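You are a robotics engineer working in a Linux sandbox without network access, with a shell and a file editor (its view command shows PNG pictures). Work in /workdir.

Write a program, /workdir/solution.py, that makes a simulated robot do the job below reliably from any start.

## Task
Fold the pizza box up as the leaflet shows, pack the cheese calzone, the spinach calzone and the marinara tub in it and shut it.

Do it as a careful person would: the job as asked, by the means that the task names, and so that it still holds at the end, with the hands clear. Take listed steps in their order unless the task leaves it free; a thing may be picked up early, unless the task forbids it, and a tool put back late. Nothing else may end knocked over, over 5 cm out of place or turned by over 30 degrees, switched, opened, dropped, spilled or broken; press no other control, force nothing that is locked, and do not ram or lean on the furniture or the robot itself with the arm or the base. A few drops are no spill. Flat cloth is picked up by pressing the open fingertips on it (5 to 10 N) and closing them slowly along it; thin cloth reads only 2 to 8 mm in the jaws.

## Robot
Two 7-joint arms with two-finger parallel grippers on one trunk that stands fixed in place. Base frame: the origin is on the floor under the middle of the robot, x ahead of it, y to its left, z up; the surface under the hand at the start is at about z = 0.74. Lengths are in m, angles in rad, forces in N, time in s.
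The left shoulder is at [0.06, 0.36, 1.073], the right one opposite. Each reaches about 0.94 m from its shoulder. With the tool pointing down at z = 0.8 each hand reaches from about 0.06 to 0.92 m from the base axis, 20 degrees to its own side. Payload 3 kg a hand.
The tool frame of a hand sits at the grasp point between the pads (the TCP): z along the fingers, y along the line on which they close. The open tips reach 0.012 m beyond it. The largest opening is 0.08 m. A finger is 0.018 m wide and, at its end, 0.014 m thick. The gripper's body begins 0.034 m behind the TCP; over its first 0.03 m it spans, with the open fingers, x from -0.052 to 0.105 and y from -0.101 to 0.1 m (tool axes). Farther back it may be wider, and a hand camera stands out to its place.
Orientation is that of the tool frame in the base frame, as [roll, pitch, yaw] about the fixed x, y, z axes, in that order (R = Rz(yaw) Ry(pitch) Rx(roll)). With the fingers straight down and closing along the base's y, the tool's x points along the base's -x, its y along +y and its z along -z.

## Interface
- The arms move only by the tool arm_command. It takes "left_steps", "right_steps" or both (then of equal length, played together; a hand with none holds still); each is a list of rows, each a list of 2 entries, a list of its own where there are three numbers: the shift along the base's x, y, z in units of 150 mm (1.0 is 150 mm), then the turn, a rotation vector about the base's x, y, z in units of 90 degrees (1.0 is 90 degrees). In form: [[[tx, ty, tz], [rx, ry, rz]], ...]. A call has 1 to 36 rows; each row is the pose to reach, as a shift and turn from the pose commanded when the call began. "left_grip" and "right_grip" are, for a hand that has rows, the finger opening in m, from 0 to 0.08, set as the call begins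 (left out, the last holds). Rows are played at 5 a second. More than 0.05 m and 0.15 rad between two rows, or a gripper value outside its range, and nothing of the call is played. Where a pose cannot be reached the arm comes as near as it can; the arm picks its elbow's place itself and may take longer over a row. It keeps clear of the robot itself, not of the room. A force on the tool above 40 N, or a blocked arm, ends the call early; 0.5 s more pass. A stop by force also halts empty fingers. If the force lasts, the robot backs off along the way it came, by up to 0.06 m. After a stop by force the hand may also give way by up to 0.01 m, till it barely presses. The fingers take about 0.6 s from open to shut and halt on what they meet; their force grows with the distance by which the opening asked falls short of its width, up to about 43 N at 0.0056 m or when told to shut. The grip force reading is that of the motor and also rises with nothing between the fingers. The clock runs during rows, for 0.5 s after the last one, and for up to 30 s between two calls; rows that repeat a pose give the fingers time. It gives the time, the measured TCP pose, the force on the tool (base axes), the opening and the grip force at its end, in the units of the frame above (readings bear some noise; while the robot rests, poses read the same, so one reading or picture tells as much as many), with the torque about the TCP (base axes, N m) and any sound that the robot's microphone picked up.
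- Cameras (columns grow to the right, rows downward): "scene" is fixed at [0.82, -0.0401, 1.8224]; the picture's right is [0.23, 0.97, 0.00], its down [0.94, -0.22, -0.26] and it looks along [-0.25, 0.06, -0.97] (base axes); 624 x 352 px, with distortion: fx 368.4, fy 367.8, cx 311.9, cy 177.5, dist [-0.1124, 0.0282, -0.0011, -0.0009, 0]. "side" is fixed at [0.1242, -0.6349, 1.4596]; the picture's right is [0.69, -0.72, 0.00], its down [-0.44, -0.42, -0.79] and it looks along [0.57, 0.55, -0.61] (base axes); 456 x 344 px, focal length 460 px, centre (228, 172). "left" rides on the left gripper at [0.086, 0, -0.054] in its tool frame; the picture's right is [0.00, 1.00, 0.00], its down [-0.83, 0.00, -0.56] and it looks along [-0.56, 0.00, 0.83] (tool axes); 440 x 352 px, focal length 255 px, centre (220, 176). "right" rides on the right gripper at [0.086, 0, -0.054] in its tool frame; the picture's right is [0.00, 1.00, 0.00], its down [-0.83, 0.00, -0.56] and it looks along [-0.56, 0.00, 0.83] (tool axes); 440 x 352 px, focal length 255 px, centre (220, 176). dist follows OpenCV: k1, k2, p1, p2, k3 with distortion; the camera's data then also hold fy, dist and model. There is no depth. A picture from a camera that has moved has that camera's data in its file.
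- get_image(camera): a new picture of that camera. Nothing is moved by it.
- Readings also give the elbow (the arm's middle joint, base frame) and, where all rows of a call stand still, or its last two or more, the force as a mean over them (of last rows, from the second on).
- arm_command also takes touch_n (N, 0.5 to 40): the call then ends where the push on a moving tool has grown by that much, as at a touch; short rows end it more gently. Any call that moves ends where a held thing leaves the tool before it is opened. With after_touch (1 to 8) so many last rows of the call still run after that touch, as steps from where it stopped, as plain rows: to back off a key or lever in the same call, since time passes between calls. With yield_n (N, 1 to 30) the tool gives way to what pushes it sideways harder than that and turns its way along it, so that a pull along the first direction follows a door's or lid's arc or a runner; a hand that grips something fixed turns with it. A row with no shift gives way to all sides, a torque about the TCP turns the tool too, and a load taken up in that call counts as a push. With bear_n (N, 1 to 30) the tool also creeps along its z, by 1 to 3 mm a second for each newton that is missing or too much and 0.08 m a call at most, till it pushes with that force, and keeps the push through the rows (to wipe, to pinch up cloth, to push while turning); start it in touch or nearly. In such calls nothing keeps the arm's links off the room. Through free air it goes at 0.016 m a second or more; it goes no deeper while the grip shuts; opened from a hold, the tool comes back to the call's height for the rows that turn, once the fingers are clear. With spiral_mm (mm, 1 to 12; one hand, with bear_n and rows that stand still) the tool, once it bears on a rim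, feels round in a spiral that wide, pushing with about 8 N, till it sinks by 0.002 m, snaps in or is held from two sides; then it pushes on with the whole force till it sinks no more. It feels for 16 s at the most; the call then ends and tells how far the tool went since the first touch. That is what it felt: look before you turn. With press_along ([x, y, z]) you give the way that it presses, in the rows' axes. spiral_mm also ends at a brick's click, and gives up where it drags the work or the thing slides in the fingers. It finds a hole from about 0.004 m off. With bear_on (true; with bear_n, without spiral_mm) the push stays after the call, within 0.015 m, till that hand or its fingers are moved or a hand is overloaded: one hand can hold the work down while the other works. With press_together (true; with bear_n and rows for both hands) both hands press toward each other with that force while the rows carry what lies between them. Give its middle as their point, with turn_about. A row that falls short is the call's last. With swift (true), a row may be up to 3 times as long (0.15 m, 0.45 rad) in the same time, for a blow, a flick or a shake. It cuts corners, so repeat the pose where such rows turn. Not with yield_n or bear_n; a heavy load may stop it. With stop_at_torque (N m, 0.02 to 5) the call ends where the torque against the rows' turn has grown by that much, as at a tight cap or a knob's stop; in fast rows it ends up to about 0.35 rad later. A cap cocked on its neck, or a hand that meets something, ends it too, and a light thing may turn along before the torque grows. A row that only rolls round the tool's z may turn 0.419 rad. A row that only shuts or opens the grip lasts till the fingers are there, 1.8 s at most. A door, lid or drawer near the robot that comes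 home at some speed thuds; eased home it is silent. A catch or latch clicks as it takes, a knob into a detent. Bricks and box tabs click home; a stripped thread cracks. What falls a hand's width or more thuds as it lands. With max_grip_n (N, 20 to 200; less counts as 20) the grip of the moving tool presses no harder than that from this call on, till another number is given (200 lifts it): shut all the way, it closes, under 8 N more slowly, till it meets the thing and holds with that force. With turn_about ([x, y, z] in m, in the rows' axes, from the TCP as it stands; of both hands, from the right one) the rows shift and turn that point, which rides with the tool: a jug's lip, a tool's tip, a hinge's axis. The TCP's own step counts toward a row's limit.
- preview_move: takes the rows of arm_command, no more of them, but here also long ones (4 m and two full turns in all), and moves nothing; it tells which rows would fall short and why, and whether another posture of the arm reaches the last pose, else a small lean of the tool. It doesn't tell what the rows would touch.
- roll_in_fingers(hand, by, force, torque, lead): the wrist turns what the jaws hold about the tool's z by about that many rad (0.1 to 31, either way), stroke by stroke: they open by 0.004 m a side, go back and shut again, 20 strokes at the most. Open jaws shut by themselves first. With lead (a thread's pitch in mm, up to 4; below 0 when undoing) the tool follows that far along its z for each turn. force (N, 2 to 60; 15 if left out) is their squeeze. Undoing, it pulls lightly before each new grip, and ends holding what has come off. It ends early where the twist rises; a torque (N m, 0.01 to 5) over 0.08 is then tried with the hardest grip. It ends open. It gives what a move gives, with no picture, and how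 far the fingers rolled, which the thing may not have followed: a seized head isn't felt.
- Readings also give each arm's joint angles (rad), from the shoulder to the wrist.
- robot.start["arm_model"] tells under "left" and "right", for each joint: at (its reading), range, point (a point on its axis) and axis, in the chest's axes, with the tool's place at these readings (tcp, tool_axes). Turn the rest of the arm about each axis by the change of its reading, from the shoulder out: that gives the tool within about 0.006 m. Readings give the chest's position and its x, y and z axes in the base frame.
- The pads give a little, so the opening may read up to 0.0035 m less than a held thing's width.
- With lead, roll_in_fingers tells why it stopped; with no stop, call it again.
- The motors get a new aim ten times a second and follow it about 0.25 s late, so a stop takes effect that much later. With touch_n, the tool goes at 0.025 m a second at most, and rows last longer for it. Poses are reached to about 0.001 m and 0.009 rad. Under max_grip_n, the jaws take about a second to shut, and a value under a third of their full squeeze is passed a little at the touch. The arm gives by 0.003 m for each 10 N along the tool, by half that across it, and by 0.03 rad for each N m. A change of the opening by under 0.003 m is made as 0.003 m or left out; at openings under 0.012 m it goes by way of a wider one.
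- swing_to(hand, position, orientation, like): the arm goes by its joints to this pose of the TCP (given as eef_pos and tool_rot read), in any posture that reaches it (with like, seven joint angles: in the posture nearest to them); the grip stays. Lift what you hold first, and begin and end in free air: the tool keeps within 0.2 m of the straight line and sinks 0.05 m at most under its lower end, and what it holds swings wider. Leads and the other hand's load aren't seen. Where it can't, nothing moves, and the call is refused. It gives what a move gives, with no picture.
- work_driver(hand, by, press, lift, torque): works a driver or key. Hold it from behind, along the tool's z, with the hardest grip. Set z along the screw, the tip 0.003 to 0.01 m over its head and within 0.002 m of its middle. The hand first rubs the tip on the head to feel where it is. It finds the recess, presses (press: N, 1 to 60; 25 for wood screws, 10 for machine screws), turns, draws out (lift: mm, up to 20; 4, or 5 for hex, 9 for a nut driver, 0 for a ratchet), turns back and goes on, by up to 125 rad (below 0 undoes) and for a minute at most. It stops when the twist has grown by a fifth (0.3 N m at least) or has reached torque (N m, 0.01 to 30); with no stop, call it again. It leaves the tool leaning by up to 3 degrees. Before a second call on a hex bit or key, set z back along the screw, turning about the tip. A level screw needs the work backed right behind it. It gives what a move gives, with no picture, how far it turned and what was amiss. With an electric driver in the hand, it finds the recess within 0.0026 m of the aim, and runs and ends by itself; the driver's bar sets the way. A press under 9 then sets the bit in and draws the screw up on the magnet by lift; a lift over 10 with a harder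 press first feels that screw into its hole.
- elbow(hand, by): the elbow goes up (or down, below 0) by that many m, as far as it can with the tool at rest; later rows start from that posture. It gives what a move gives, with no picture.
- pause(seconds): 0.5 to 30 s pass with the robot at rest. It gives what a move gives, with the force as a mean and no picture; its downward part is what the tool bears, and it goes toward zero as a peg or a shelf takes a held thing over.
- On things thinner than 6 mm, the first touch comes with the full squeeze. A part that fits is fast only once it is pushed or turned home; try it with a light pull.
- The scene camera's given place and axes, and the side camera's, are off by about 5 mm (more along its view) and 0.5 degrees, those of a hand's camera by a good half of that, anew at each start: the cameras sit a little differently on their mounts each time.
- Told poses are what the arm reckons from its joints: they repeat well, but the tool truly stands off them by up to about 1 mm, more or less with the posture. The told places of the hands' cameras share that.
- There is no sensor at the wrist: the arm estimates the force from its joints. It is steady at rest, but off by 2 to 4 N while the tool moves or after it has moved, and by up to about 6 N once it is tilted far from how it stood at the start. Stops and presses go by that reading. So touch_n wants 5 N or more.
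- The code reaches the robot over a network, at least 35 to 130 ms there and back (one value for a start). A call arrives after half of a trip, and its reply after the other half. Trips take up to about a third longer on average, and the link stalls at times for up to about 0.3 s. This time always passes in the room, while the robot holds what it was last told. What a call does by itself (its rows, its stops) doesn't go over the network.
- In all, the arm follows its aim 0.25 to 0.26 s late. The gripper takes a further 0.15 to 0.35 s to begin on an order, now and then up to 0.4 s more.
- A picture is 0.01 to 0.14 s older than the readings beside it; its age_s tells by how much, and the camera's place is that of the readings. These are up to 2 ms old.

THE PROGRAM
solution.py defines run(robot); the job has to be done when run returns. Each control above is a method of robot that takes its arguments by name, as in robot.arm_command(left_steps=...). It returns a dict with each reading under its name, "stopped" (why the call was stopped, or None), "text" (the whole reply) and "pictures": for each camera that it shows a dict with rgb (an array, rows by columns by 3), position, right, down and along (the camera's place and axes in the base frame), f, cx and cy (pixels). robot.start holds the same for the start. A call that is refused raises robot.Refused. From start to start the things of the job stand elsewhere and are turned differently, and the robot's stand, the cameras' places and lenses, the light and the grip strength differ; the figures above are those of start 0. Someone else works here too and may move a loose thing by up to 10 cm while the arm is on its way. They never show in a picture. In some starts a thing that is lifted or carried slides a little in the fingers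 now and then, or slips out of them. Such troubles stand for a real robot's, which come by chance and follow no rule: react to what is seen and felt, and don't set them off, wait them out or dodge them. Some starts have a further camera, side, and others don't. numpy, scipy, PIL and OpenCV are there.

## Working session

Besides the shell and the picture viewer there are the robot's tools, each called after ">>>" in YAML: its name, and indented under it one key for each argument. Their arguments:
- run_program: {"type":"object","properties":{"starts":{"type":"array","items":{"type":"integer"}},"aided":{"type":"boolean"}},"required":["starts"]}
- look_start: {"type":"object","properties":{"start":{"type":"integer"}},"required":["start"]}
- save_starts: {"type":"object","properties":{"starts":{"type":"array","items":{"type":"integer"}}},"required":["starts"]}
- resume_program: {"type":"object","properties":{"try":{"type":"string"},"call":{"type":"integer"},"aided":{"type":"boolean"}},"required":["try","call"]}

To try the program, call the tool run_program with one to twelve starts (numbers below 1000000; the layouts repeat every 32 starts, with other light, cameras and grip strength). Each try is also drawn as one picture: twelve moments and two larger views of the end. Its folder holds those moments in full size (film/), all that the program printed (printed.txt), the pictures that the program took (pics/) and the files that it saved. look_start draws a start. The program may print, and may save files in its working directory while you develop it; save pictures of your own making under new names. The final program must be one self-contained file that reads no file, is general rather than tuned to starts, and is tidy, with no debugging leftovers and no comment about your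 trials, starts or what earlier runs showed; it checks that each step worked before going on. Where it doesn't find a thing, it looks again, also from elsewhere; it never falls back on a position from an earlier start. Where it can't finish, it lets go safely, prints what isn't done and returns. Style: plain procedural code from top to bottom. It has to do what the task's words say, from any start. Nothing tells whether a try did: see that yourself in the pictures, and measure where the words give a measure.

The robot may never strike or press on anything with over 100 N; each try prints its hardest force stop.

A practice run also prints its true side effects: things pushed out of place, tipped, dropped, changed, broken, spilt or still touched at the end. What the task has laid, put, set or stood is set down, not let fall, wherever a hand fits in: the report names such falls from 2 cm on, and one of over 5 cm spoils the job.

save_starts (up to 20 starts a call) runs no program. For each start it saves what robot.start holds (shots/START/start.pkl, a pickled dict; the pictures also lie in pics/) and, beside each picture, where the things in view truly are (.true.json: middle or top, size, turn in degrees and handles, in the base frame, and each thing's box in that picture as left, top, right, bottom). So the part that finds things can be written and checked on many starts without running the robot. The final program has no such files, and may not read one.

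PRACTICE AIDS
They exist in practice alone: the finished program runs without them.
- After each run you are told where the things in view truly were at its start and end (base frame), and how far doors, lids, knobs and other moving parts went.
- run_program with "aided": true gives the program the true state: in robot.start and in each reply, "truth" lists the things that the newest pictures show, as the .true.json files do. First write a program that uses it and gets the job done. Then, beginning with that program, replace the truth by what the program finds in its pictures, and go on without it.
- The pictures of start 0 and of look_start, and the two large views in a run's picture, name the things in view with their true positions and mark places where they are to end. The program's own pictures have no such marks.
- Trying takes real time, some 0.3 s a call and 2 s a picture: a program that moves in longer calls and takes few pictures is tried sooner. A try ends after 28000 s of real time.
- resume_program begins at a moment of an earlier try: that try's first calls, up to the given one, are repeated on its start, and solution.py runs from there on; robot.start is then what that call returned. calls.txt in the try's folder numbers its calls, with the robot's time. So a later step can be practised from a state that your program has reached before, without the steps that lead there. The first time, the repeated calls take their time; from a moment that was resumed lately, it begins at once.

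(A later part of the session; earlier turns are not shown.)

>>> run_program:
  starts: [13,3,8,9,23,27,20,11]
  aided: true

```text
start 13: the program ran to its end; ended at 325 s after 220 calls; force stops 0; side effects: calzone broken; picture: runs/073_start13/film.png
truly, at the start (base frame, m): pizza box middle [0.63, -0.259, 0.741], turned -161.0 degrees; cheese calzone middle [0.583, 0.03, 0.753], turned -124.0 degrees; pizza box inside top [0.631, -0.26, 0.743], turned -161.0 degrees; spinach calzone middle [0.766, 0.072, 0.753], turned 90.0 degrees; marinara tub middle [0.687, 0.061, 0.754], turned 120.0 degrees; pizza box right side middle [0.519, -0.298, 0.741], turned to 0.0 degrees (shut 90.0, open 0.0); pizza box right front ear middle [0.478, -0.182, 0.741], turned to -0.0 degrees (shut 90.0, open 0.0); pizza box right back ear middle [0.559, -0.413, 0.741], turned to 0.0 degrees (shut 90.0, open 0.0); pizza box front wall middle [0.589, -0.142, 0.741], turned to -0.0 degrees (shut 90.0, open 0.0); pizza box wall top middle [0.58, -0.114, 0.741], turned to -0.0 degrees (shut 90.0, open 0.0); pizza box back wall middle [0.671, -0.375, 0.741], turned to -0.0 degrees (shut 90.0, open 0.0); pizza box inner wall middle [0.57, -0.086, 0.741], turned to -0.0 degrees (shut 90.0, open 0.0); pizza box left side middle [0.742, -0.219, 0.741], turned to 0.0 degrees (shut 90.0, open 0.0); pizza box left front ear middle [0.701, -0.104, 0.741], turned to -0.0 degrees (shut 90.0, open 0.0); pizza box right lid wing middle [0.609, -0.525, 0.741], turned to 0.0 degrees (shut 90.0, open 0.0); pizza box left back ear middle [0.782, -0.335, 0.741], turned to 0.0 degrees (shut 90.0, open 0.0)
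truly, at the end (base frame, m): pizza box middle [0.63, -0.259, 0.741], turned -161.0 degrees; cheese calzone middle [0.583, 0.03, 0.753], turned -124.0 degrees; pizza box inside top [0.631, -0.26, 0.743], turned -161.0 degrees; spinach calzone middle [0.769, 0.074, 0.753], turned 90.0 degrees; marinara tub middle [0.687, 0.061, 0.754], turned 120.0 degrees; pizza box left front ear middle [0.701, -0.104, 0.741], turned to -0.0 degrees (shut 90.0, open 0.0); pizza box inner wall middle [0.57, -0.086, 0.741], turned to -0.0 degrees (shut 90.0, open 0.0); pizza box wall top middle [0.58, -0.114, 0.741], turned to -0.0 degrees (shut 90.0, open 0.0); pizza box front wall middle [0.589, -0.142, 0.741], turned to -0.0 degrees (shut 90.0, open 0.0); pizza box left side middle [0.742, -0.219, 0.741], turned to 0.0 degrees (shut 90.0, open 0.0); pizza box right lid wing middle [0.609, -0.525, 0.741], turned to 0.0 degrees (shut 90.0, open 0.0); pizza box right back ear middle [0.559, -0.413, 0.741], turned to 0.0 degrees (shut 90.0, open 0.0); pizza box right front ear middle [0.478, -0.182, 0.741], turned to -0.0 degrees (shut 90.0, open 0.0); pizza box left back ear middle [0.782, -0.335, 0.741], turned to 0.0 degrees (shut 90.0, open 0.0); box leaflet middle [0.965, -0.315, 0.873], turned -88.0 degrees; pizza box lid middle [0.71, -0.486, 0.741], turned to 0.0 degrees (shut 90.0, open 0.0)
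truly, parts that move: pizza box right side turns from 90 (shut) to 0 (open) degrees: 0 at the start, 0 to 0 on the way, 0 at the end; pizza box right front ear turns from 90 (shut) to 0 (open) degrees: -0 at the start, -0 to -0 on the way, -0 at the end; pizza box right back ear turns from 90 (shut) to 0 (open) degrees: 0 at the start, 0 to 0 on the way, 0 at the end; pizza box front wall turns from 90 (shut) to 0 (open) degrees: -0 at the start, -0 to -0 on the way, -0 at the end; pizza box wall top turns from 90 (shut) to 0 (open) degrees: -0 at the start, -0 to -0 on the way, -0 at the end; pizza box back wall turns from 90 (shut) to 0 (open) degrees: -0 at the start, -0 to -0 on the way, -0 at the end; pizza box inner wall turns from 90 (shut) to 0 (open) degrees: -0 at the start, -0 to -0 on the way, -0 at the end; pizza box left side turns from 90 (shut) to 0 (open) degrees: 0 at the start, 0 to 0 on the way, 0 at the end

start 3: the program ran to its end; ended at 315 s after 221 calls; force stops 0; side effects: none; picture: runs/073_start3/film.png
truly, at the start (base frame, m): pizza box middle [0.666, -0.201, 0.741], turned 169.0 degrees; cheese calzone middle [0.591, 0.106, 0.753], turned -165.0 degrees; pizza box inside top [0.666, -0.203, 0.743], turned 169.0 degrees; spinach calzone middle [0.765, 0.126, 0.753], turned 69.0 degrees; marinara tub middle [0.656, 0.223, 0.754], turned -86.0 degrees; pizza box back wall middle [0.642, -0.322, 0.741], turned to -0.0 degrees (shut 90.0, open 0.0); pizza box right side middle [0.55, -0.178, 0.741], turned to 0.0 degrees (shut 90.0, open 0.0); pizza box left side middle [0.782, -0.225, 0.741], turned to 0.0 degrees (shut 90.0, open 0.0); pizza box right back ear middle [0.526, -0.298, 0.741], turned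 to 0.0 degrees (shut 90.0, open 0.0); pizza box front wall middle [0.691, -0.081, 0.741], turned to -0.0 degrees (shut 90.0, open 0.0); pizza box left back ear middle [0.758, -0.345, 0.741], turned to 0.0 degrees (shut 90.0, open 0.0); pizza box wall top middle [0.696, -0.051, 0.741], turned to -0.0 degrees (shut 90.0, open 0.0); pizza box right front ear middle [0.575, -0.058, 0.741], turned to -0.0 degrees (shut 90.0, open 0.0); pizza box left front ear middle [0.806, -0.105, 0.741], turned to -0.0 degrees (shut 90.0, open 0.0); pizza box inner wall middle [0.702, -0.022, 0.741], turned to -0.0 degrees (shut 90.0, open 0.0); pizza box lid middle [0.619, -0.438, 0.741], turned to 0.0 degrees (shut 90.0, open 0.0)
truly, at the end (base frame, m): pizza box middle [0.666, -0.201, 0.741], turned 169.0 degrees; cheese calzone middle [0.591, 0.106, 0.753], turned -165.0 degrees; pizza box inside top [0.666, -0.203, 0.743], turned 169.0 degrees; spinach calzone middle [0.766, 0.124, 0.753], turned 69.0 degrees; marinara tub middle [0.656, 0.223, 0.754], turned -86.0 degrees; pizza box inner wall middle [0.702, -0.022, 0.741], turned to -0.0 degrees (shut 90.0, open 0.0); pizza box wall top middle [0.696, -0.051, 0.741], turned to -0.0 degrees (shut 90.0, open 0.0); pizza box front wall middle [0.691, -0.081, 0.741], turned to -0.0 degrees (shut 90.0, open 0.0); pizza box left front ear middle [0.806, -0.105, 0.741], turned to -0.0 degrees (shut 90.0, open 0.0); pizza box right front ear middle [0.575, -0.058, 0.741], turned to -0.0 degrees (shut 90.0, open 0.0); pizza box lid flap middle [0.596, -0.549, 0.741], turned to 0.0 degrees (shut 90.0, open 0.0); pizza box left side middle [0.782, -0.225, 0.741], turned to 0.0 degrees (shut 90.0, open 0.0); pizza box right lid wing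 middle [0.512, -0.42, 0.741], turned to 0.0 degrees (shut 90.0, open 0.0); pizza box right side middle [0.55, -0.178, 0.741], turned to 0.0 degrees (shut 90.0, open 0.0); pizza box lid middle [0.619, -0.438, 0.741], turned to 0.0 degrees (shut 90.0, open 0.0); pizza box right back ear middle [0.526, -0.298, 0.741], turned to 0.0 degrees (shut 90.0, open 0.0)
truly, parts that move: pizza box back wall turns from 90 (shut) to 0 (open) degrees: -0 at the start, -0 to -0 on the way, -0 at the end; pizza box right side turns from 90 (shut) to 0 (open) degrees: 0 at the start, 0 to 0 on the way, 0 at the end; pizza box left side turns from 90 (shut) to 0 (open) degrees: 0 at the start, 0 to 0 on the way, 0 at the end; pizza box right back ear turns from 90 (shut) to 0 (open) degrees: 0 at the start, 0 to 0 on the way, 0 at the end; pizza box front wall turns from 90 (shut) to 0 (open) degrees: -0 at the start, -0 to -0 on the way, -0 at the end; pizza box left back ear turns from 90 (shut) to 0 (open) degrees: 0 at the start, 0 to 0 on the way, 0 at the end; pizza box wall top turns from 90 (shut) to 0 (open) degrees: -0 at the start, -0 to -0 on the way, -0 at the end; pizza box right front ear turns from 90 (shut) to 0 (open) degrees: -0 at the start, -0 to -0 on the way, -0 at the end

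start 8: the program ran to its end; ended at 320 s after 221 calls; force stops 0; side effects: none; picture: runs/073_start8/film.png
truly, at the start (base frame, m): pizza box middle [0.633, -0.242, 0.741], turned -169.0 degrees; cheese calzone middle [0.549, 0.212, 0.753], turned 64.0 degrees; pizza box inside top [0.634, -0.244, 0.743], turned -169.0 degrees; spinach calzone middle [0.674, 0.045, 0.753], turned -6.0 degrees; marinara tub middle [0.687, 0.269, 0.754], turned 163.0 degrees; pizza box right side middle [0.517, -0.264, 0.741], turned to 0.0 degrees (shut 90.0, open 0.0); pizza box right front ear middle [0.495, -0.143, 0.741], turned to -0.0 degrees (shut 90.0, open 0.0); pizza box front wall middle [0.611, -0.121, 0.741], turned to -0.0 degrees (shut 90.0, open 0.0); pizza box wall top middle [0.605, -0.091, 0.741], turned to -0.0 degrees (shut 90.0, open 0.0); pizza box right back ear middle [0.54, -0.384, 0.741], turned to 0.0 degrees (shut 90.0, open 0.0); pizza box inner wall middle [0.6, -0.062, 0.741], turned to -0.0 degrees (shut 90.0, open 0.0); pizza box back wall middle [0.656, -0.363, 0.741], turned to -0.0 degrees (shut 90.0, open 0.0); pizza box left side middle [0.75, -0.22, 0.741], turned to 0.0 degrees (shut 90.0, open 0.0); pizza box left front ear middle [0.727, -0.1, 0.741], turned to -0.0 degrees (shut 90.0, open 0.0); pizza box left back ear middle [0.772, -0.341, 0.741], turned to 0.0 degrees (shut 90.0, open 0.0); pizza box right lid wing middle [0.572, -0.502, 0.741], turned to 0.0 degrees (shut 90.0, open 0.0)
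truly, at the end (base frame, m): pizza box middle [0.633, -0.242, 0.741], turned -169.0 degrees; cheese calzone middle [0.549, 0.212, 0.753], turned 64.0 degrees; pizza box inside top [0.634, -0.244, 0.743], turned -169.0 degrees; spinach calzone middle [0.665, 0.047, 0.753], turned -4.0 degrees; marinara tub middle [0.687, 0.269, 0.754], turned 163.0 degrees; pizza box inner wall middle [0.6, -0.062, 0.741], turned to -0.0 degrees (shut 90.0, open 0.0); pizza box wall top middle [0.605, -0.091, 0.741], turned to -0.0 degrees (shut 90.0, open 0.0); pizza box left front ear middle [0.727, -0.1, 0.741], turned to -0.0 degrees (shut 90.0, open 0.0); pizza box front wall middle [0.611, -0.121, 0.741], turned to -0.0 degrees (shut 90.0, open 0.0); pizza box right front ear middle [0.495, -0.143, 0.741], turned to -0.0 degrees (shut 90.0, open 0.0); pizza box left side middle [0.75, -0.22, 0.741], turned to 0.0 degrees (shut 90.0, open 0.0); box leaflet middle [1.011, -0.033, 0.873], turned -77.0 degrees; pizza box right lid wing middle [0.572, -0.502, 0.741], turned to 0.0 degrees (shut 90.0, open 0.0); pizza box right side middle [0.517, -0.264, 0.741], turned to 0.0 degrees (shut 90.0, open 0.0); pizza box right back ear middle [0.54, -0.384, 0.741], turned to 0.0 degrees (shut 90.0, open 0.0); pizza box left back ear middle [0.772, -0.341, 0.741], turned to 0.0 degrees (shut 90.0, open 0.0)
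truly, parts that move: pizza box right side turns from 90 (shut) to 0 (open) degrees: 0 at the start, 0 to 0 on the way, 0 at the end; pizza box right front ear turns from 90 (shut) to 0 (open) degrees: -0 at the start, -0 to -0 on the way, -0 at the end; pizza box front wall turns from 90 (shut) to 0 (open) degrees: -0 at the start, -0 to -0 on the way, -0 at the end; pizza box wall top turns from 90 (shut) to 0 (open) degrees: -0 at the start, -0 to -0 on the way, -0 at the end; pizza box right back ear turns from 90 (shut) to 0 (open) degrees: 0 at the start, 0 to 0 on the way, 0 at the end; pizza box inner wall turns from 90 (shut) to 0 (open) degrees: -0 at the start, -0 to -0 on the way, -0 at the end; pizza box back wall turns from 90 (shut) to 0 (open) degrees: -0 at the start, -0 to -0 on the way, -0 at the end; pizza box left side turns from 90 (shut) to 0 (open) degrees: 0 at the start, 0 to 0 on the way, 0 at the end

start 9: the program ran to its end; ended at 312 s after 221 calls; force stops 0; side effects: calzone broken; picture: runs/073_start9/film.png
truly, at the start (base frame, m): pizza box middle [0.645, -0.173, 0.741], turned -176.0 degrees; cheese calzone middle [0.533, 0.114, 0.753], turned 139.0 degrees; pizza box inside top [0.645, -0.175, 0.743], turned -176.0 degrees; spinach calzone middle [0.761, 0.215, 0.753], turned 119.0 degrees; marinara tub middle [0.705, 0.102, 0.754], turned -172.0 degrees; pizza box right back ear middle [0.536, -0.304, 0.741], turned to 0.0 degrees (shut 90.0, open 0.0); pizza box right side middle [0.527, -0.182, 0.741], turned to 0.0 degrees (shut 90.0, open 0.0); pizza box back wall middle [0.654, -0.296, 0.741], turned to -0.0 degrees (shut 90.0, open 0.0); pizza box right lid wing middle [0.556, -0.426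, 0.741], turned to 0.0 degrees (shut 90.0, open 0.0); pizza box lid middle [0.663, -0.414, 0.741], turned to 0.0 degrees (shut 90.0, open 0.0); pizza box right front ear middle [0.518, -0.06, 0.741], turned to -0.0 degrees (shut 90.0, open 0.0); pizza box front wall middle [0.635, -0.05, 0.741], turned to -0.0 degrees (shut 90.0, open 0.0); pizza box left back ear middle [0.772, -0.286, 0.741], turned to 0.0 degrees (shut 90.0, open 0.0); pizza box left side middle [0.762, -0.164, 0.741], turned to 0.0 degrees (shut 90.0, open 0.0); pizza box inner wall middle [0.631, 0.009, 0.741], turned to -0.0 degrees (shut 90.0, open 0.0); pizza box wall top middle [0.633, -0.02, 0.741], turned to -0.0 degrees (shut 90.0, open 0.0)
truly, at the end (base frame, m): pizza box middle [0.645, -0.173, 0.741], turned -176.0 degrees; cheese calzone middle [0.533, 0.114, 0.753], turned 139.0 degrees; pizza box inside top [0.645, -0.175, 0.743], turned -176.0 degrees; spinach calzone middle [0.764, 0.214, 0.753], turned 118.0 degrees; marinara tub middle [0.705, 0.102, 0.754], turned -172.0 degrees; pizza box inner wall middle [0.631, 0.009, 0.741], turned to -0.0 degrees (shut 90.0, open 0.0); pizza box left front ear middle [0.753, -0.042, 0.741], turned to -0.0 degrees (shut 90.0, open 0.0); pizza box wall top middle [0.633, -0.02, 0.741], turned to -0.0 degrees (shut 90.0, open 0.0); pizza box front wall middle [0.635, -0.05, 0.741], turned to -0.0 degrees (shut 90.0, open 0.0); pizza box right lid wing middle [0.556, -0.426, 0.741], turned to 0.0 degrees (shut 90.0, open 0.0); pizza box right front ear middle [0.518, -0.06, 0.741], turned to -0.0 degrees (shut 90.0, open 0.0); pizza box left side middle [0.762, -0.164, 0.741], turned to 0.0 degrees (shut 90.0, open 0.0); pizza box lid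 flap middle [0.672, -0.527, 0.741], turned to 0.0 degrees (shut 90.0, open 0.0); box leaflet middle [0.992, -0.145, 0.873], turned -75.0 degrees; pizza box lid middle [0.663, -0.414, 0.741], turned to 0.0 degrees (shut 90.0, open 0.0); pizza box right back ear middle [0.536, -0.304, 0.741], turned to 0.0 degrees (shut 90.0, open 0.0)
truly, parts that move: pizza box right back ear turns from 90 (shut) to 0 (open) degrees: 0 at the start, 0 to 0 on the way, 0 at the end; pizza box right side turns from 90 (shut) to 0 (open) degrees: 0 at the start, 0 to 0 on the way, 0 at the end; pizza box back wall turns from 90 (shut) to 0 (open) degrees: -0 at the start, -0 to -0 on the way, -0 at the end; pizza box right lid wing turns from 90 (shut) to 0 (open) degrees: 0 at the start, 0 to 0 on the way, 0 at the end; pizza box lid turns from 90 (shut) to 0 (open) degrees: 0 at the start, 0 to 0 on the way, 0 at the end; pizza box right front ear turns from 90 (shut) to 0 (open) degrees: -0 at the start, -0 to -0 on the way, -0 at the end; pizza box front wall turns from 90 (shut) to 0 (open) degrees: -0 at the start, -0 to -0 on the way, -0 at the end; pizza box left back ear turns from 90 (shut) to 0 (open) degrees: 0 at the start, 0 to 0 on the way, 0 at the end

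start 23: the program crashed; ended at 75 s after 37 calls; force stops 0; side effects: none; picture: runs/073_start23/film.png
truly, at the start (base frame, m): pizza box middle [0.62, -0.196, 0.741], turned -177.0 degrees; cheese calzone middle [0.533, 0.051, 0.753], turned -158.0 degrees; pizza box inside top [0.62, -0.198, 0.743], turned -177.0 degrees; spinach calzone middle [0.671, 0.09, 0.753], turned 136.0 degrees; marinara tub middle [0.81, 0.122, 0.754], turned -103.0 degrees; pizza box back wall middle [0.626, -0.319, 0.741], turned to -0.0 degrees (shut 90.0, open 0.0); pizza box right back ear middle [0.508, -0.325, 0.741], turned to 0.0 degrees (shut 90.0, open 0.0); pizza box left back ear middle [0.744, -0.313, 0.741], turned to 0.0 degrees (shut 90.0, open 0.0); pizza box lid middle [0.632, -0.437, 0.741], turned to 0.0 degrees (shut 90.0, open 0.0); pizza box right side middle [0.502, -0.202, 0.741], turned to 0.0 degrees (shut 90.0, open 0.0); pizza box left side middle [0.738, -0.19, 0.741], turned to 0.0 degrees (shut 90.0, open 0.0); pizza box right lid wing middle [0.524, -0.446, 0.741], turned to 0.0 degrees (shut 90.0, open 0.0); pizza box left lid wing middle [0.74, -0.435, 0.741], turned to 0.0 degrees (shut 90.0, open 0.0); box leaflet middle [0.928, -0.287, 0.873], turned -79.0 degrees; pizza box front wall middle [0.613, -0.073, 0.741], turned to -0.0 degrees (shut 90.0, open 0.0); pizza box inner wall middle [0.61, -0.014, 0.741], turned to -0.0 degrees (shut 90.0, open 0.0)
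truly, at the end (base frame, m): pizza box middle [0.62, -0.196, 0.741], turned -177.0 degrees; cheese calzone middle [0.533, 0.051, 0.753], turned -158.0 degrees; pizza box inside top [0.62, -0.198, 0.743], turned -177.0 degrees; spinach calzone middle [0.754, 0.095, 0.753], turned 132.0 degrees; marinara tub middle [0.81, 0.122, 0.754], turned -103.0 degrees; pizza box inner wall middle [0.61, -0.014, 0.741], turned to -0.0 degrees (shut 90.0, open 0.0); pizza box wall top middle [0.612, -0.043, 0.741], turned to -0.0 degrees (shut 90.0, open 0.0); pizza box left front ear middle [0.731, -0.068, 0.741], turned to -0.0 degrees (shut 90.0, open 0.0); pizza box front wall middle [0.613, -0.073, 0.741], turned to -0.0 degrees (shut 90.0, open 0.0); pizza box right front ear middle [0.495, -0.08, 0.741], turned to -0.0 degrees (shut 90.0, open 0.0); pizza box left side middle [0.738, -0.19, 0.741], turned to 0.0 degrees (shut 90.0, open 0.0); pizza box right side middle [0.502, -0.202, 0.741], turned to 0.0 degrees (shut 90.0, open 0.0); pizza box right lid wing middle [0.524, -0.446, 0.741], turned to 0.0 degrees (shut 90.0, open 0.0); pizza box lid flap middle [0.638, -0.55, 0.741], turned to 0.0 degrees (shut 90.0, open 0.0); pizza box lid middle [0.632, -0.437, 0.741], turned to 0.0 degrees (shut 90.0, open 0.0); pizza box left back ear middle [0.744, -0.313, 0.741], turned to 0.0 degrees (shut 90.0, open 0.0)
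truly, parts that move: pizza box back wall turns from 90 (shut) to 0 (open) degrees: -0 at the start, -0 to -0 on the way, -0 at the end; pizza box right back ear turns from 90 (shut) to 0 (open) degrees: 0 at the start, 0 to 0 on the way, 0 at the end; pizza box left back ear turns from 90 (shut) to 0 (open) degrees: 0 at the start, 0 to 0 on the way, 0 at the end; pizza box lid turns from 90 (shut) to 0 (open) degrees: 0 at the start, 0 to 0 on the way, 0 at the end; pizza box right side turns from 90 (shut) to 0 (open) degrees: 0 at the start, 0 to 0 on the way, 0 at the end; pizza box left side turns from 90 (shut) to 0 (open) degrees: 0 at the start, 0 to 0 on the way, 0 at the end; pizza box right lid wing turns from 90 (shut) to 0 (open) degrees: 0 at the start, 0 to 0 on the way, 0 at the end; pizza box left lid wing turns from 90 (shut) to 0 (open) degrees: 0 at the start, 0 to 0 on the way, 0 at the end
Traceback (most recent call last):
  File "solution.py", line 1722, in run
    if EXP: exec(open('/workdir/' + EXP).read(), globals())
            ~~~~^^^^^^^^^^^^^^^^^^^^^^^^^^^^^^^^^^^^^^^^^^^
  File "<string>", line 10, in <module>
  File "solution.py", line 938, in hover_over
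    raise Setback(f"the {item['kind']} is no longer where it was")
<run_path>.Setback: the calzone is no longer where it was

start 27: the program ran to its end; ended at 313 s after 220 calls; force stops 0; side effects: none; picture: runs/073_start27/film.png
truly, at the start (base frame, m): pizza box middle [0.569, -0.17, 0.741], turned -179.0 degrees; cheese calzone middle [0.502, 0.194, 0.753], turned 73.0 degrees; pizza box inside top [0.569, -0.172, 0.743], turned -179.0 degrees; spinach calzone middle [0.688, 0.154, 0.753], turned 103.0 degrees; marinara tub middle [0.771, 0.033, 0.754], turned 139.0 degrees; pizza box right side middle [0.451, -0.172, 0.741], turned to -0.0 degrees (shut 90.0, open 0.0); pizza box right back ear middle [0.452, -0.294, 0.741], turned to 0.0 degrees (shut 90.0, open 0.0); pizza box back wall middle [0.571, -0.293, 0.741], turned to -0.0 degrees (shut 90.0, open 0.0); pizza box right front ear middle [0.45, -0.049, 0.741], turned to -0.0 degrees (shut 90.0, open 0.0); pizza box front wall middle [0.568, -0.047, 0.741], turned to -0.0 degrees (shut 90.0, open 0.0); pizza box left side middle [0.687, -0.169, 0.741], turned to 0.0 degrees (shut 90.0, open 0.0); pizza box left back ear middle [0.689, -0.291, 0.741], turned to 0.0 degrees (shut 90.0, open 0.0); pizza box lid middle [0.572, -0.411, 0.741], turned to 0.0 degrees (shut 90.0, open 0.0); pizza box right lid wing middle [0.464, -0.416, 0.741], turned to 0.0 degrees (shut 90.0, open 0.0); pizza box wall top middle [0.567, -0.017, 0.741], turned to -0.0 degrees (shut 90.0, open 0.0); pizza box inner wall middle [0.567, 0.012, 0.741], turned to -0.0 degrees (shut 90.0, open 0.0)
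truly, at the end (base frame, m): pizza box middle [0.569, -0.17, 0.741], turned -179.0 degrees; cheese calzone middle [0.502, 0.194, 0.753], turned 73.0 degrees; pizza box inside top [0.569, -0.172, 0.743], turned -179.0 degrees; spinach calzone middle [0.689, 0.148, 0.753], turned 104.0 degrees; marinara tub middle [0.771, 0.033, 0.754], turned 139.0 degrees; pizza box inner wall middle [0.567, 0.012, 0.741], turned to -0.0 degrees (shut 90.0, open 0.0); pizza box left front ear middle [0.686, -0.046, 0.741], turned to -0.0 degrees (shut 90.0, open 0.0); pizza box wall top middle [0.567, -0.017, 0.741], turned to -0.0 degrees (shut 90.0, open 0.0); pizza box front wall middle [0.568, -0.047, 0.741], turned to -0.0 degrees (shut 90.0, open 0.0); pizza box right front ear middle [0.45, -0.049, 0.741], turned to -0.0 degrees (shut 90.0, open 0.0); pizza box left side middle [0.687, -0.169, 0.741], turned to 0.0 degrees (shut 90.0, open 0.0); pizza box lid flap middle [0.573, -0.525, 0.741], turned to 0.0 degrees (shut 90.0, open 0.0); pizza box right lid wing middle [0.464, -0.416, 0.741], turned to 0.0 degrees (shut 90.0, open 0.0); pizza box lid middle [0.572, -0.411, 0.741], turned to 0.0 degrees (shut 90.0, open 0.0); pizza box right side middle [0.451, -0.172, 0.741], turned to -0.0 degrees (shut 90.0, open 0.0); pizza box right back ear middle [0.452, -0.294, 0.741], turned to 0.0 degrees (shut 90.0, open 0.0)
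truly, parts that move: pizza box right side turns from 90 (shut) to 0 (open) degrees: -0 at the start, -0 to -0 on the way, -0 at the end; pizza box right back ear turns from 90 (shut) to 0 (open) degrees: 0 at the start, 0 to 0 on the way, 0 at the end; pizza box back wall turns from 90 (shut) to 0 (open) degrees: -0 at the start, -0 to -0 on the way, -0 at the end; pizza box right front ear turns from 90 (shut) to 0 (open) degrees: -0 at the start, -0 to -0 on the way, -0 at the end; pizza box front wall turns from 90 (shut) to 0 (open) degrees: -0 at the start, -0 to -0 on the way, -0 at the end; pizza box left side turns from 90 (shut) to 0 (open) degrees: 0 at the start, 0 to 0 on the way, 0 at the end; pizza box left back ear turns from 90 (shut) to 0 (open) degrees: 0 at the start, 0 to 0 on the way, 0 at the end; pizza box lid turns from 90 (shut) to 0 (open) degrees: 0 at the start, 0 to 0 on the way, 0 at the end

start 20: the program ran to its end; ended at 333 s after 226 calls; force stops 0; side effects: calzone broken; picture: runs/073_start20/film.png
truly, at the start (base frame, m): pizza box middle [0.689, -0.115, 0.741], turned -167.0 degrees; cheese calzone middle [0.626, 0.18, 0.753], turned 95.0 degrees; pizza box inside top [0.689, -0.116, 0.743], turned -167.0 degrees; spinach calzone middle [0.759, 0.282, 0.753], turned 82.0 degrees; marinara tub middle [0.796, 0.114, 0.754], turned -83.0 degrees; pizza box right side middle [0.574, -0.142, 0.741], turned to 0.0 degrees (shut 90.0, open 0.0); pizza box right back ear middle [0.602, -0.261, 0.741], turned to 0.0 degrees (shut 90.0, open 0.0); pizza box inner wall middle [0.647, 0.063, 0.741], turned to -0.0 degrees (shut 90.0, open 0.0); pizza box wall top middle [0.653, 0.034, 0.741], turned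 to -0.0 degrees (shut 90.0, open 0.0); pizza box right front ear middle [0.546, -0.023, 0.741], turned to -0.0 degrees (shut 90.0, open 0.0); pizza box back wall middle [0.717, -0.235, 0.741], turned to -0.0 degrees (shut 90.0, open 0.0); pizza box front wall middle [0.66, 0.005, 0.741], turned to -0.0 degrees (shut 90.0, open 0.0); pizza box right lid wing middle [0.641, -0.378, 0.741], turned to 0.0 degrees (shut 90.0, open 0.0); pizza box left front ear middle [0.775, 0.032, 0.741], turned to -0.0 degrees (shut 90.0, open 0.0); pizza box lid middle [0.745, -0.35, 0.741], turned to 0.0 degrees (shut 90.0, open 0.0); pizza box left side middle [0.804, -0.087, 0.741], turned to 0.0 degrees (shut 90.0, open 0.0)
truly, at the end (base frame, m): pizza box middle [0.689, -0.115, 0.741], turned -167.0 degrees; cheese calzone middle [0.626, 0.18, 0.753], turned 95.0 degrees; pizza box inside top [0.689, -0.116, 0.743], turned -167.0 degrees; spinach calzone middle [0.757, 0.282, 0.753], turned 83.0 degrees; marinara tub middle [0.796, 0.114, 0.754], turned -83.0 degrees; pizza box inner wall middle [0.647, 0.063, 0.741], turned to -0.0 degrees (shut 90.0, open 0.0); pizza box left front ear middle [0.775, 0.032, 0.741], turned to -0.0 degrees (shut 90.0, open 0.0); pizza box wall top middle [0.653, 0.034, 0.741], turned to -0.0 degrees (shut 90.0, open 0.0); pizza box front wall middle [0.66, 0.005, 0.741], turned to -0.0 degrees (shut 90.0, open 0.0); pizza box left side middle [0.804, -0.087, 0.741], turned to 0.0 degrees (shut 90.0, open 0.0); pizza box right front ear middle [0.546, -0.023, 0.741], turned to -0.0 degrees (shut 90.0, open 0.0); pizza box right lid wing middle [0.641, -0.378, 0.741], turned to 0.0 degrees (shut 90.0, open 0.0)
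truly, parts that move: pizza box right side turns from 90 (shut) to 0 (open) degrees: 0 at the start, 0 to 0 on the way, 0 at the end; pizza box right back ear turns from 90 (shut) to 0 (open) degrees: 0 at the start, 0 to 0 on the way, 0 at the end; pizza box inner wall turns from 90 (shut) to 0 (open) degrees: -0 at the start, -0 to -0 on the way, -0 at the end; pizza box wall top turns from 90 (shut) to 0 (open) degrees: -0 at the start, -0 to -0 on the way, -0 at the end; pizza box right front ear turns from 90 (shut) to 0 (open) degrees: -0 at the start, -0 to -0 on the way, -0 at the end; pizza box back wall turns from 90 (shut) to 0 (open) degrees: -0 at the start, -0 to -0 on the way, -0 at the end; pizza box front wall turns from 90 (shut) to 0 (open) degrees: -0 at the start, -0 to -0 on the way, -0 at the end; pizza box right lid wing turns from 90 (shut) to 0 (open) degrees: 0 at the start, 0 to 0 on the way, 0 at the end

start 11: the program ran to its end; ended at 319 s after 220 calls; force stops 0; side effects: calzone broken; picture: runs/073_start11/film.png
truly, at the start (base frame, m): pizza box middle [0.649, -0.285, 0.741], turned -164.0 degrees; cheese calzone middle [0.632, 0.039, 0.753], turned -85.0 degrees; pizza box inside top [0.649, -0.287, 0.743], turned -164.0 degrees; spinach calzone middle [0.614, 0.194, 0.753], turned -55.0 degrees; marinara tub middle [0.817, -0.007, 0.754], turned -151.0 degrees; pizza box right side middle [0.535, -0.318, 0.741], turned to 0.0 degrees (shut 90.0, open 0.0); pizza box right front ear middle [0.501, -0.2, 0.741], turned to -0.0 degrees (shut 90.0, open 0.0); pizza box right back ear middle [0.569, -0.435, 0.741], turned to 0.0 degrees (shut 90.0, open 0.0); pizza box front wall middle [0.615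, -0.167, 0.741], turned to -0.0 degrees (shut 90.0, open 0.0); pizza box wall top middle [0.606, -0.138, 0.741], turned to -0.0 degrees (shut 90.0, open 0.0); pizza box inner wall middle [0.598, -0.11, 0.741], turned to 0.0 degrees (shut 90.0, open 0.0); pizza box back wall middle [0.683, -0.404, 0.741], turned to -0.0 degrees (shut 90.0, open 0.0); pizza box left side middle [0.762, -0.252, 0.741], turned to 0.0 degrees (shut 90.0, open 0.0); pizza box left front ear middle [0.728, -0.135, 0.741], turned to -0.0 degrees (shut 90.0, open 0.0); pizza box right lid wing middle [0.613, -0.55, 0.741], turned to 0.0 degrees (shut 90.0, open 0.0)
truly, at the end (base frame, m): pizza box middle [0.649, -0.285, 0.741], turned -164.0 degrees; cheese calzone middle [0.632, 0.039, 0.753], turned -85.0 degrees; pizza box inside top [0.649, -0.287, 0.743], turned -164.0 degrees; spinach calzone middle [0.613, 0.195, 0.753], turned -55.0 degrees; marinara tub middle [0.817, -0.007, 0.754], turned -151.0 degrees; pizza box inner wall middle [0.598, -0.11, 0.741], turned to 0.0 degrees (shut 90.0, open 0.0); pizza box wall top middle [0.606, -0.138, 0.741], turned to -0.0 degrees (shut 90.0, open 0.0); pizza box left front ear middle [0.728, -0.135, 0.741], turned to -0.0 degrees (shut 90.0, open 0.0); pizza box right lid wing middle [0.613, -0.55, 0.741], turned to 0.0 degrees (shut 90.0, open 0.0); pizza box front wall middle [0.615, -0.167, 0.741], turned to -0.0 degrees (shut 90.0, open 0.0); pizza box right back ear middle [0.569, -0.435, 0.741], turned to 0.0 degrees (shut 90.0, open 0.0); pizza box right front ear middle [0.501, -0.2, 0.741], turned to -0.0 degrees (shut 90.0, open 0.0); pizza box right side middle [0.535, -0.318, 0.741], turned to 0.0 degrees (shut 90.0, open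 0.0); pizza box lid middle [0.715, -0.517, 0.741], turned to 0.0 degrees (shut 90.0, open 0.0)
truly, parts that move: pizza box right side turns from 90 (shut) to 0 (open) degrees: 0 at the start, 0 to 0 on the way, 0 at the end; pizza box right front ear turns from 90 (shut) to 0 (open) degrees: -0 at the start, -0 to -0 on the way, -0 at the end; pizza box right back ear turns from 90 (shut) to 0 (open) degrees: 0 at the start, 0 to 0 on the way, 0 at the end; pizza box front wall turns from 90 (shut) to 0 (open) degrees: -0 at the start, -0 to -0 on the way, -0 at the end; pizza box wall top turns from 90 (shut) to 0 (open) degrees: -0 at the start, -0 to -0 on the way, -0 at the end; pizza box inner wall turns from 90 (shut) to 0 (open) degrees: 0 at the start, 0 to 0 on the way, 0 at the end; pizza box back wall turns from 90 (shut) to 0 (open) degrees: -0 at the start, -0 to -0 on the way, -0 at the end; pizza box left side turns from 90 (shut) to 0 (open) degrees: 0 at the start, 0 to 0 on the way, 0 at the end
```

```bash
cd /workdir; for d in runs/073*; do echo $d; grep -h "XX\|Error" $d/log.txt | cut -c1-330; done
```

```text
runs/073_start11
XX grasp left 16.499999999999957 [ 0.  0. -1.]
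XX ('wedge', 1.4, 200) [45.7 44.0 44.7/3.3 44.7/3.2] [45.5 43.8 44.7/3.3 44.7/3.6] [45.5 43.6 44.4/4.1 44.7/4.4] [45.4 43.6 44.4/4.1 44.4/3.9] [45.3 43.6 44.7/4.0 44.4/4.4] [45.4 44.4 39.4/20.1 44.4/0.1] [44.4 43.3 43.3/0.1 43.3/0.0] [43.3 42.5 42.2/2.5 42.2/2.5]
XX ('close', 0.6, 20) [42.8 42.2 41.8/3.4 41.8/3.0] [42.5 41.9 42.2/2.0 42.2/1.9] [42.7 42.1 41.1/6.1 41.1/5.8] [42.5 41.9 41.1/6.5 41.1/6.5] [42.6 42.0 41.8/3.4 41.8/3.4] [42.6 42.0 42.2/1.6 42.2/1.9] [42.6 42.0 41.1/5.9 41.1/5.6] [42.4 41.8 41.1/5.3 41.1/5.3]
XX ('close', 1.4, 20) [42.4 41.0 41.4/5.1 41.4/4.9] [42.6 41.2 41.4/4.8 41.4/4.8] [42.5 41.1 41.6/4.5 41.6/4.5] [42.7 41.3 41.6/4.3 41.6/4.6] [42.6 41.2 41.6/3.9 41.6/4.0] [42.5 41.1 41.6/4.9 41.6/4.0] [42.6 41.2 41.6/4.2 41.6/4.4] [42.6 41.2 41.6/4.0 41.6/4.0]
XX ('close', 0.6, 200) [42.6 42.0 42.0/3.3 42.0/2.2] [42.5 41.9 40.7/8.8 40.7/9.3] [42.8 42.2 41.1/6.3 41.1/5.7] [42.5 41.9 41.1/5.8 41.1/5.7] [42.5 41.9 41.1/5.8 41.1/5.6] [42.4 41.8 41.1/6.3 41.1/6.7] [42.6 42.0 42.5/1.5 42.5/1.5] [42.9 42.3 42.5/0.1 42.5/0.0]
XX ('wedge', 0.6, 200) [42.5 42.5 42.5/0.0 42.5/0.0] [42.5 42.5 42.5/0.0 42.5/0.2] [42.5 42.5 42.5/0.1 42.5/0.2] [42.5 42.5 42.5/0.0 42.5/0.1] [42.5 42.5 42.5/0.0 42.5/0.0] [42.5 42.5 42.5/0.1 42.5/0.1] [42.5 42.5 42.5/0.0 42.5/0.1] [42.5 42.5 42.5/0.1 42.5/0.1]
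runs/073_start13
XX grasp left 16.499999999999957 [ 0.  0. -1.]
XX ('close', 0.6, 200) [45.7 45.1 45.4/1.0 45.4/1.8] [45.6 45.0 44.1/5.3 44.1/5.3] [45.4 44.8 44.2/5.3 44.2/5.5] [45.5 44.9 44.1/5.2 44.2/5.7] [45.3 44.7 44.1/5.6 44.1/6.0] [45.4 44.8 44.0/5.9 44.1/6.1] [45.4 44.8 44.1/5.7 44.1/6.3] [45.5 44.9 44.1/5.9 44.1/6.1]
XX ('close', 0.6, 20) [45.5 44.9 44.1/5.5 44.1/5.9] [45.4 44.8 44.1/6.1 44.1/5.8] [45.5 44.9 44.1/5.6 44.1/6.2] [45.4 44.8 44.1/5.9 44.1/5.8] [45.5 44.9 44.1/6.3 44.0/6.2] [45.5 44.9 44.1/6.4 44.1/6.1] [45.6 45.0 44.1/6.1 44.1/6.1] [45.6 45.0 44.1/5.6 44.1/5.8]
XX ('close', 1.4, 20) [45.4 44.0 44.3/5.6 44.3/4.8] [45.4 44.0 44.4/4.2 44.4/4.7] [45.4 44.0 44.4/4.1 44.4/4.7] [45.4 44.0 44.4/4.3 44.5/4.2] [45.4 44.0 44.5/4.2 44.5/4.4] [45.5 44.1 44.5/4.0 44.5/4.0] [45.5 44.1 44.5/4.3 44.5/4.4] [45.5 44.1 44.5/4.8 44.5/4.1]
XX ('wedge', 1.4, 200) [45.5 44.5 41.1/27.6 44.1/0.0] [44.1 43.1 43.1/0.1 43.1/0.1] [43.1 42.1 41.5/4.3 41.5/4.2] [42.5 41.5 36.9/22.2 41.2/0.2] [41.2 40.2 38.5/3.4 39.5/0.4] [39.3 37.5 38.5/4.0 38.4/3.9] [39.3 37.5 38.5/3.8 38.4/4.1] [39.4 38.4 38.1/4.5 37.9/0.1]
XX ('wedge', 0.6, 200) [37.9 37.0 37.5/2.5 37.5/1.8] [37.9 37.5 37.5/2.2 37.4/2.1] [37.9 37.4 37.4/2.8 37.4/2.7] [38.0 37.4 37.4/0.8 37.7/0.8] [37.6 36.7 37.2/1.7 37.1/1.6] [37.5 37.1 33.7/27.8 37.1/0.0] [37.1 36.1 36.6/2.4 36.5/2.1] [37.0 36.5 35.5/6.2 35.5/6.7]
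runs/073_start20
XX grasp left 16.499999999999957 [ 0.  0. -1.]
XX ('wedge', 1.4, 200) [45.7 44.0 44.4/2.0 44.3/1.1] [44.6 43.5 43.3/5.1 42.5/1.4] [42.8 41.5 43.0/4.6 38.4/28.9S] [40.1 38.5 39.8/5.7 39.8/5.6] [40.4 38.8 40.0/5.3 39.9/4.5] [40.7 38.9 40.0/4.6 40.0/4.6] [41.0 40.0 36.6/29.3 40.0/0.1] [40.0 39.0 35.9/30.7 38.8/0.7]
XX ('wedge', 0.6, 200) [39.0 38.9 38.3/0.0 38.6/1.7] [38.3 37.6 38.2/3.0 38.2/3.1] [38.6 38.1 38.3/3.2 38.3/3.2] [38.9 38.3 38.7/1.8 38.7/1.9] [39.1 38.7 39.0/1.5 38.8/0.5] [38.9 37.8 38.4/1.6 38.4/2.3] [38.8 38.4 35.4/31.2 38.7/1.4] [39.0 38.6 38.9/0.6 38.8/0.7]
XX ('close', 0.6, 200) [39.0 38.4 37.4/5.9 37.4/5.5] [38.7 38.1 37.3/6.5 37.3/6.7] [38.8 38.2 38.6/0.0 38.6/0.4] [38.6 38.0 38.2/2.7 38.1/2.1S] [38.6 38.0 37.2/6.5 37.2/6.5] [38.7 38.1 37.3/5.6 37.3/6.4] [38.6 38.0 37.3/6.3 37.3/5.9] [38.7 38.1 37.2/6.7 37.2/6.8]
XX ('close', 0.6, 20) [38.8 38.2 38.0/2.9 38.0/2.3] [38.5 37.9 37.8/3.3 37.8/3.0] [38.5 37.9 38.3/2.6 38.3/1.5] [38.7 38.1 37.2/6.3 37.2/6.7] [38.7 38.1 37.3/6.1 37.3/6.0] [38.7 38.1 37.3/6.3 37.4/7.0] [38.8 38.2 37.3/5.9 37.3/6.1] [38.7 38.1 37.4/6.2 37.4/5.9]
XX ('close', 1.4, 20) [38.8 37.4 37.1/7.5S 37.1/7.3] [38.8 37.4 38.0/3.6 38.0/3.6] [38.9 37.5 37.8/3.8 37.8/3.8] [38.7 37.3 37.3/6.5S 37.3/6.6] [38.8 37.4 37.2/6.3S 37.2/6.3] [38.7 37.3 37.1/7.0S 37.1/6.9] [38.7 37.3 38.0/3.6 38.0/2.6] [38.6 37.2 37.8/3.6 37.8/3.9]
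runs/073_start23
runs/073_start27
XX grasp left 16.499999999999957 [ 0.  0. -1.]
XX ('wedge', 1.4, 200) [45.7 44.1 44.9/3.3 44.9/3.1] [45.6 43.9 44.9/3.5 44.7/3.0] [45.4 43.9 44.9/3.3 44.7/3.2] [45.5 43.9 44.9/4.1 44.7/3.1] [45.4 43.9 44.9/3.6 44.7/3.4] [45.5 43.9 44.7/2.4 44.7/3.4] [45.3 43.9 44.7/3.2 44.7/3.2] [45.5 43.9 44.7/3.1 44.7/3.2]
XX ('close', 0.6, 200) [45.4 44.8 45.4/1.4 45.4/2.1] [45.7 45.1 44.3/4.9 44.3/4.9] [45.5 44.9 44.3/5.0 44.3/4.9] [45.5 44.9 45.1/3.0 45.1/2.5] [45.7 45.1 45.4/0.9 45.4/0.9] [45.6 45.0 44.3/4.6 44.3/5.0] [45.4 44.8 44.3/5.5 44.3/5.1] [45.5 44.9 44.3/4.7 44.3/4.7]
XX ('close', 0.6, 20) [45.4 44.8 44.9/2.5 44.9/2.2] [45.4 44.8 44.3/4.9 44.3/5.2] [45.5 44.9 44.3/5.0 44.3/5.0] [45.5 44.9 44.3/5.2 44.3/4.6] [45.4 44.8 44.9/2.0 44.9/2.5] [45.4 44.8 44.3/5.0 44.1/5.0] [45.3 44.7 44.9/2.4 44.9/2.4] [45.5 44.9 45.4/1.3 45.4/2.0]
XX ('wedge', 0.6, 200) [45.7 45.4 45.4/1.7 45.4/1.6] [45.8 45.4 45.6/1.3 45.6/0.6] [45.7 45.6 45.4/0.0 45.4/0.1] [45.4 44.3 44.9/2.0 44.9/1.6] [45.3 44.9 45.1/0.1 45.1/0.1] [45.1 44.1 44.5/1.3 44.5/1.5] [44.8 44.5 40.9/20.8 44.5/0.1] [44.5 43.5 44.1/1.3 44.1/1.9]
XX ('close', 1.4, 20) [44.4 43.0 43.9/1.6 43.9/2.2] [44.3 42.9 43.7/2.7 43.7/2.9] [44.3 42.9 43.7/2.8 43.5/2.9] [44.2 42.8 43.5/2.9 43.5/2.8] [44.2 42.8 43.5/3.2 43.5/3.1] [44.2 42.8 43.5/3.8 43.5/3.0] [44.2 42.8 43.5/3.3 43.5/2.8] [44.2 42.8 43.5/3.2 43.5/3.2]
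runs/073_start3
XX grasp left 16.499999999999957 [ 0.  0. -1.]
XX ('close', 0.6, 200) [45.7 45.1 45.4/1.3 45.4/1.1] [45.7 45.1 44.2/5.5 44.2/5.0] [45.4 44.8 44.2/5.3 44.2/5.4] [45.5 44.9 44.0/5.9 44.2/5.7] [45.4 44.8 44.2/5.7 44.0/5.7] [45.4 44.8 44.2/5.6 44.2/5.9] [45.5 44.9 44.2/5.4 44.2/5.2] [45.4 44.8 44.2/5.4 44.2/4.8]
XX ('wedge', 0.6, 200) [45.3 44.2 45.0/2.9 45.0/2.5] [45.6 45.0 45.4/1.9 45.4/1.3] [45.7 45.4 44.8/0.0 44.8/0.0] [44.8 43.8 43.8/0.0 43.8/0.1] [43.8 42.8 43.2/1.3 43.2/1.1] [43.5 43.2 42.0/5.9 42.0/5.7] [43.4 43.0 41.6/7.7 41.6/7.9] [43.4 42.6 43.2/1.8 43.0/1.4]
XX ('close', 1.4, 20) [43.3 41.9 42.8/2.9 42.8/2.7] [43.4 42.0 42.8/2.2 42.8/1.9] [43.3 41.9 42.6/3.1 42.6/3.1] [43.3 41.9 42.0/5.4S 42.0/5.4] [43.3 41.9 42.8/2.9 42.8/2.5] [43.4 42.0 42.6/3.2 42.6/3.2] [43.4 42.0 42.4/3.5 42.4/3.2] [43.2 41.8 42.4/3.3 42.4/3.4]
XX ('wedge', 1.4, 200) [43.2 41.6 42.4/3.9 42.4/3.8] [43.3 41.6 42.4/3.7 42.4/3.4] [43.2 41.6 42.4/3.8 42.4/3.8] [43.3 41.6 42.4/4.0 42.4/3.0] [43.1 41.4 42.4/4.1 42.4/3.5] [43.2 41.4 42.4/3.8 42.4/3.9] [43.3 41.4 42.4/4.0 42.4/4.0] [43.4 41.4 42.4/4.0 42.4/3.5]
XX ('close', 0.6, 20) [43.2 42.6 43.0/1.6 43.0/1.9] [43.4 42.8 42.0/5.5 42.0/5.6] [43.3 42.7 42.0/5.9 42.0/5.2] [43.2 42.6 42.0/6.2 42.0/5.6] [43.3 42.7 42.0/5.8 42.0/5.9] [43.4 42.8 42.0/5.0 42.0/5.7] [43.2 42.6 42.0/5.3 42.0/5.6] [43.3 42.7 42.0/6.1 42.0/5.8]
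runs/073_start8
XX grasp left 16.499999999999957 [ 0.  0. -1.]
XX ('close', 0.6, 200) [45.7 45.1 45.4/1.2 45.6/1.3] [45.7 45.1 44.4/4.5 44.4/4.7] [45.5 44.9 45.2/2.2 45.2/1.8] [45.6 45.0 45.6/1.0 45.6/0.7] [45.8 45.2 44.4/4.4 44.4/4.6] [45.4 44.8 45.2/2.1 45.2/1.8] [45.6 45.0 45.6/1.0 45.6/1.1] [45.8 45.2 44.4/4.3 44.4/4.4]
XX ('wedge', 1.4, 200) [45.4 44.4 44.8/3.1 44.8/3.0] [45.5 43.8 45.0/3.6 44.8/3.0] [45.5 43.8 44.8/2.7 44.8/3.6] [45.4 43.8 44.8/3.6 44.8/2.9] [45.5 43.8 44.8/3.4 44.8/2.8] [45.5 43.8 45.0/3.7 44.8/2.6] [45.4 43.8 45.2/4.2 44.8/2.8] [45.5 43.8 44.8/3.0 44.8/3.2]
XX ('close', 0.6, 20) [45.5 44.9 45.4/1.4 45.4/1.9] [45.7 45.1 44.4/4.5 44.4/3.9] [45.3 44.7 45.2/2.2 45.2/1.8] [45.6 45.0 45.6/1.6 45.6/1.1] [45.9 45.3 44.4/4.5 44.4/4.4] [45.4 44.8 44.4/4.6 44.4/4.8] [45.5 44.9 44.4/4.5 44.4/4.9] [45.5 44.9 44.4/4.5 44.4/4.0]
XX ('close', 1.4, 20) [45.4 44.0 41.6/21.0S 41.4/20.2] [43.1 41.7 43.2/5.3 43.2/5.4] [43.4 42.0 43.2/4.9 43.4/5.7] [43.7 42.3 43.6/3.9 43.6/3.6] [44.0 42.6 43.8/3.5 43.8/3.6] [44.3 42.9 43.8/3.1 43.8/3.3] [44.5 43.1 43.8/3.2 43.8/3.1] [44.5 43.1 43.8/3.5 43.8/3.2]
XX ('wedge', 0.6, 200) [44.6 43.8 44.4/1.5 44.4/1.1] [44.7 44.4 41.4/20.4 44.8/1.5] [45.0 44.8 44.4/1.9 44.4/1.3] [44.7 44.4 44.4/0.7 44.4/1.5] [44.6 44.4 44.8/1.2 41.4/20.2] [43.1 42.4 43.6/3.9 43.6/3.7] [43.4 42.6 43.8/3.2 43.8/3.3] [43.7 42.8 43.8/2.5 43.8/3.1]
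runs/073_start9
XX grasp left 16.499999999999957 [ 0.  0. -1.]
XX ('wedge', 1.4, 200) [45.7 44.5 45.2/2.0 45.2/2.1] [45.7 44.1 44.8/3.1 44.8/3.1] [45.5 44.1 44.8/3.3 44.8/2.6] [45.4 43.7 44.8/3.6 44.8/3.4] [45.6 44.8 44.8/2.6 44.8/2.7] [45.4 44.1 44.8/4.5 44.8/2.6] [45.4 44.1 44.8/3.7 44.8/3.5] [45.6 43.7 44.8/3.7 44.8/3.6]
XX ('wedge', 0.6, 200) [45.7 44.8 45.2/1.5 45.2/1.6] [45.6 45.2 45.2/0.0 45.2/0.2] [45.2 44.5 44.5/0.3 44.5/0.0] [44.5 44.5 44.5/0.4 44.5/0.1] [44.5 44.5 44.5/0.3 44.5/0.2] [44.5 44.5 44.5/0.1 44.5/0.0] [44.5 44.5 44.5/0.1 44.5/0.1] [44.5 44.5 44.5/0.1 44.5/0.1]
XX ('close', 1.4, 20) [44.5 43.1 42.6/5.1 42.6/5.7] [43.8 42.4 43.3/2.9 43.3/2.2] [43.8 42.4 39.1/21.7S 42.6/0.0] [42.6 41.2 40.7/5.3 40.7/5.2] [41.9 40.5 41.4/2.5 41.4/2.5] [42.0 40.6 41.4/2.7 41.4/2.5] [42.0 40.6 41.0/3.2 41.4/2.8] [41.8 40.4 41.0/3.0 41.0/3.4]
XX ('close', 0.6, 20) [41.7 41.1 41.8/2.1 41.8/1.8] [42.0 41.4 40.7/5.3 40.7/5.2] [41.9 41.3 40.7/5.5 40.7/6.1] [42.0 41.4 40.7/5.8 40.7/4.9] [41.9 41.3 40.7/5.3 40.7/5.1] [41.9 41.3 40.7/5.3 40.7/5.7] [42.0 41.4 40.7/5.3 40.7/5.3] [42.0 41.4 40.7/5.2 40.7/5.5]
XX ('close', 0.6, 200) [41.9 41.3 40.7/5.2 40.7/4.9] [41.9 41.3 40.7/4.9 40.7/5.8] [41.9 41.3 40.7/5.3 40.7/5.7] [42.0 41.4 40.7/5.0 40.7/5.2] [41.9 41.3 40.7/5.7 40.7/5.6] [42.0 41.4 40.7/5.2 40.7/5.0] [41.9 41.3 40.7/5.2 40.7/5.2] [41.9 41.3 40.7/6.0 40.7/5.1]
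```

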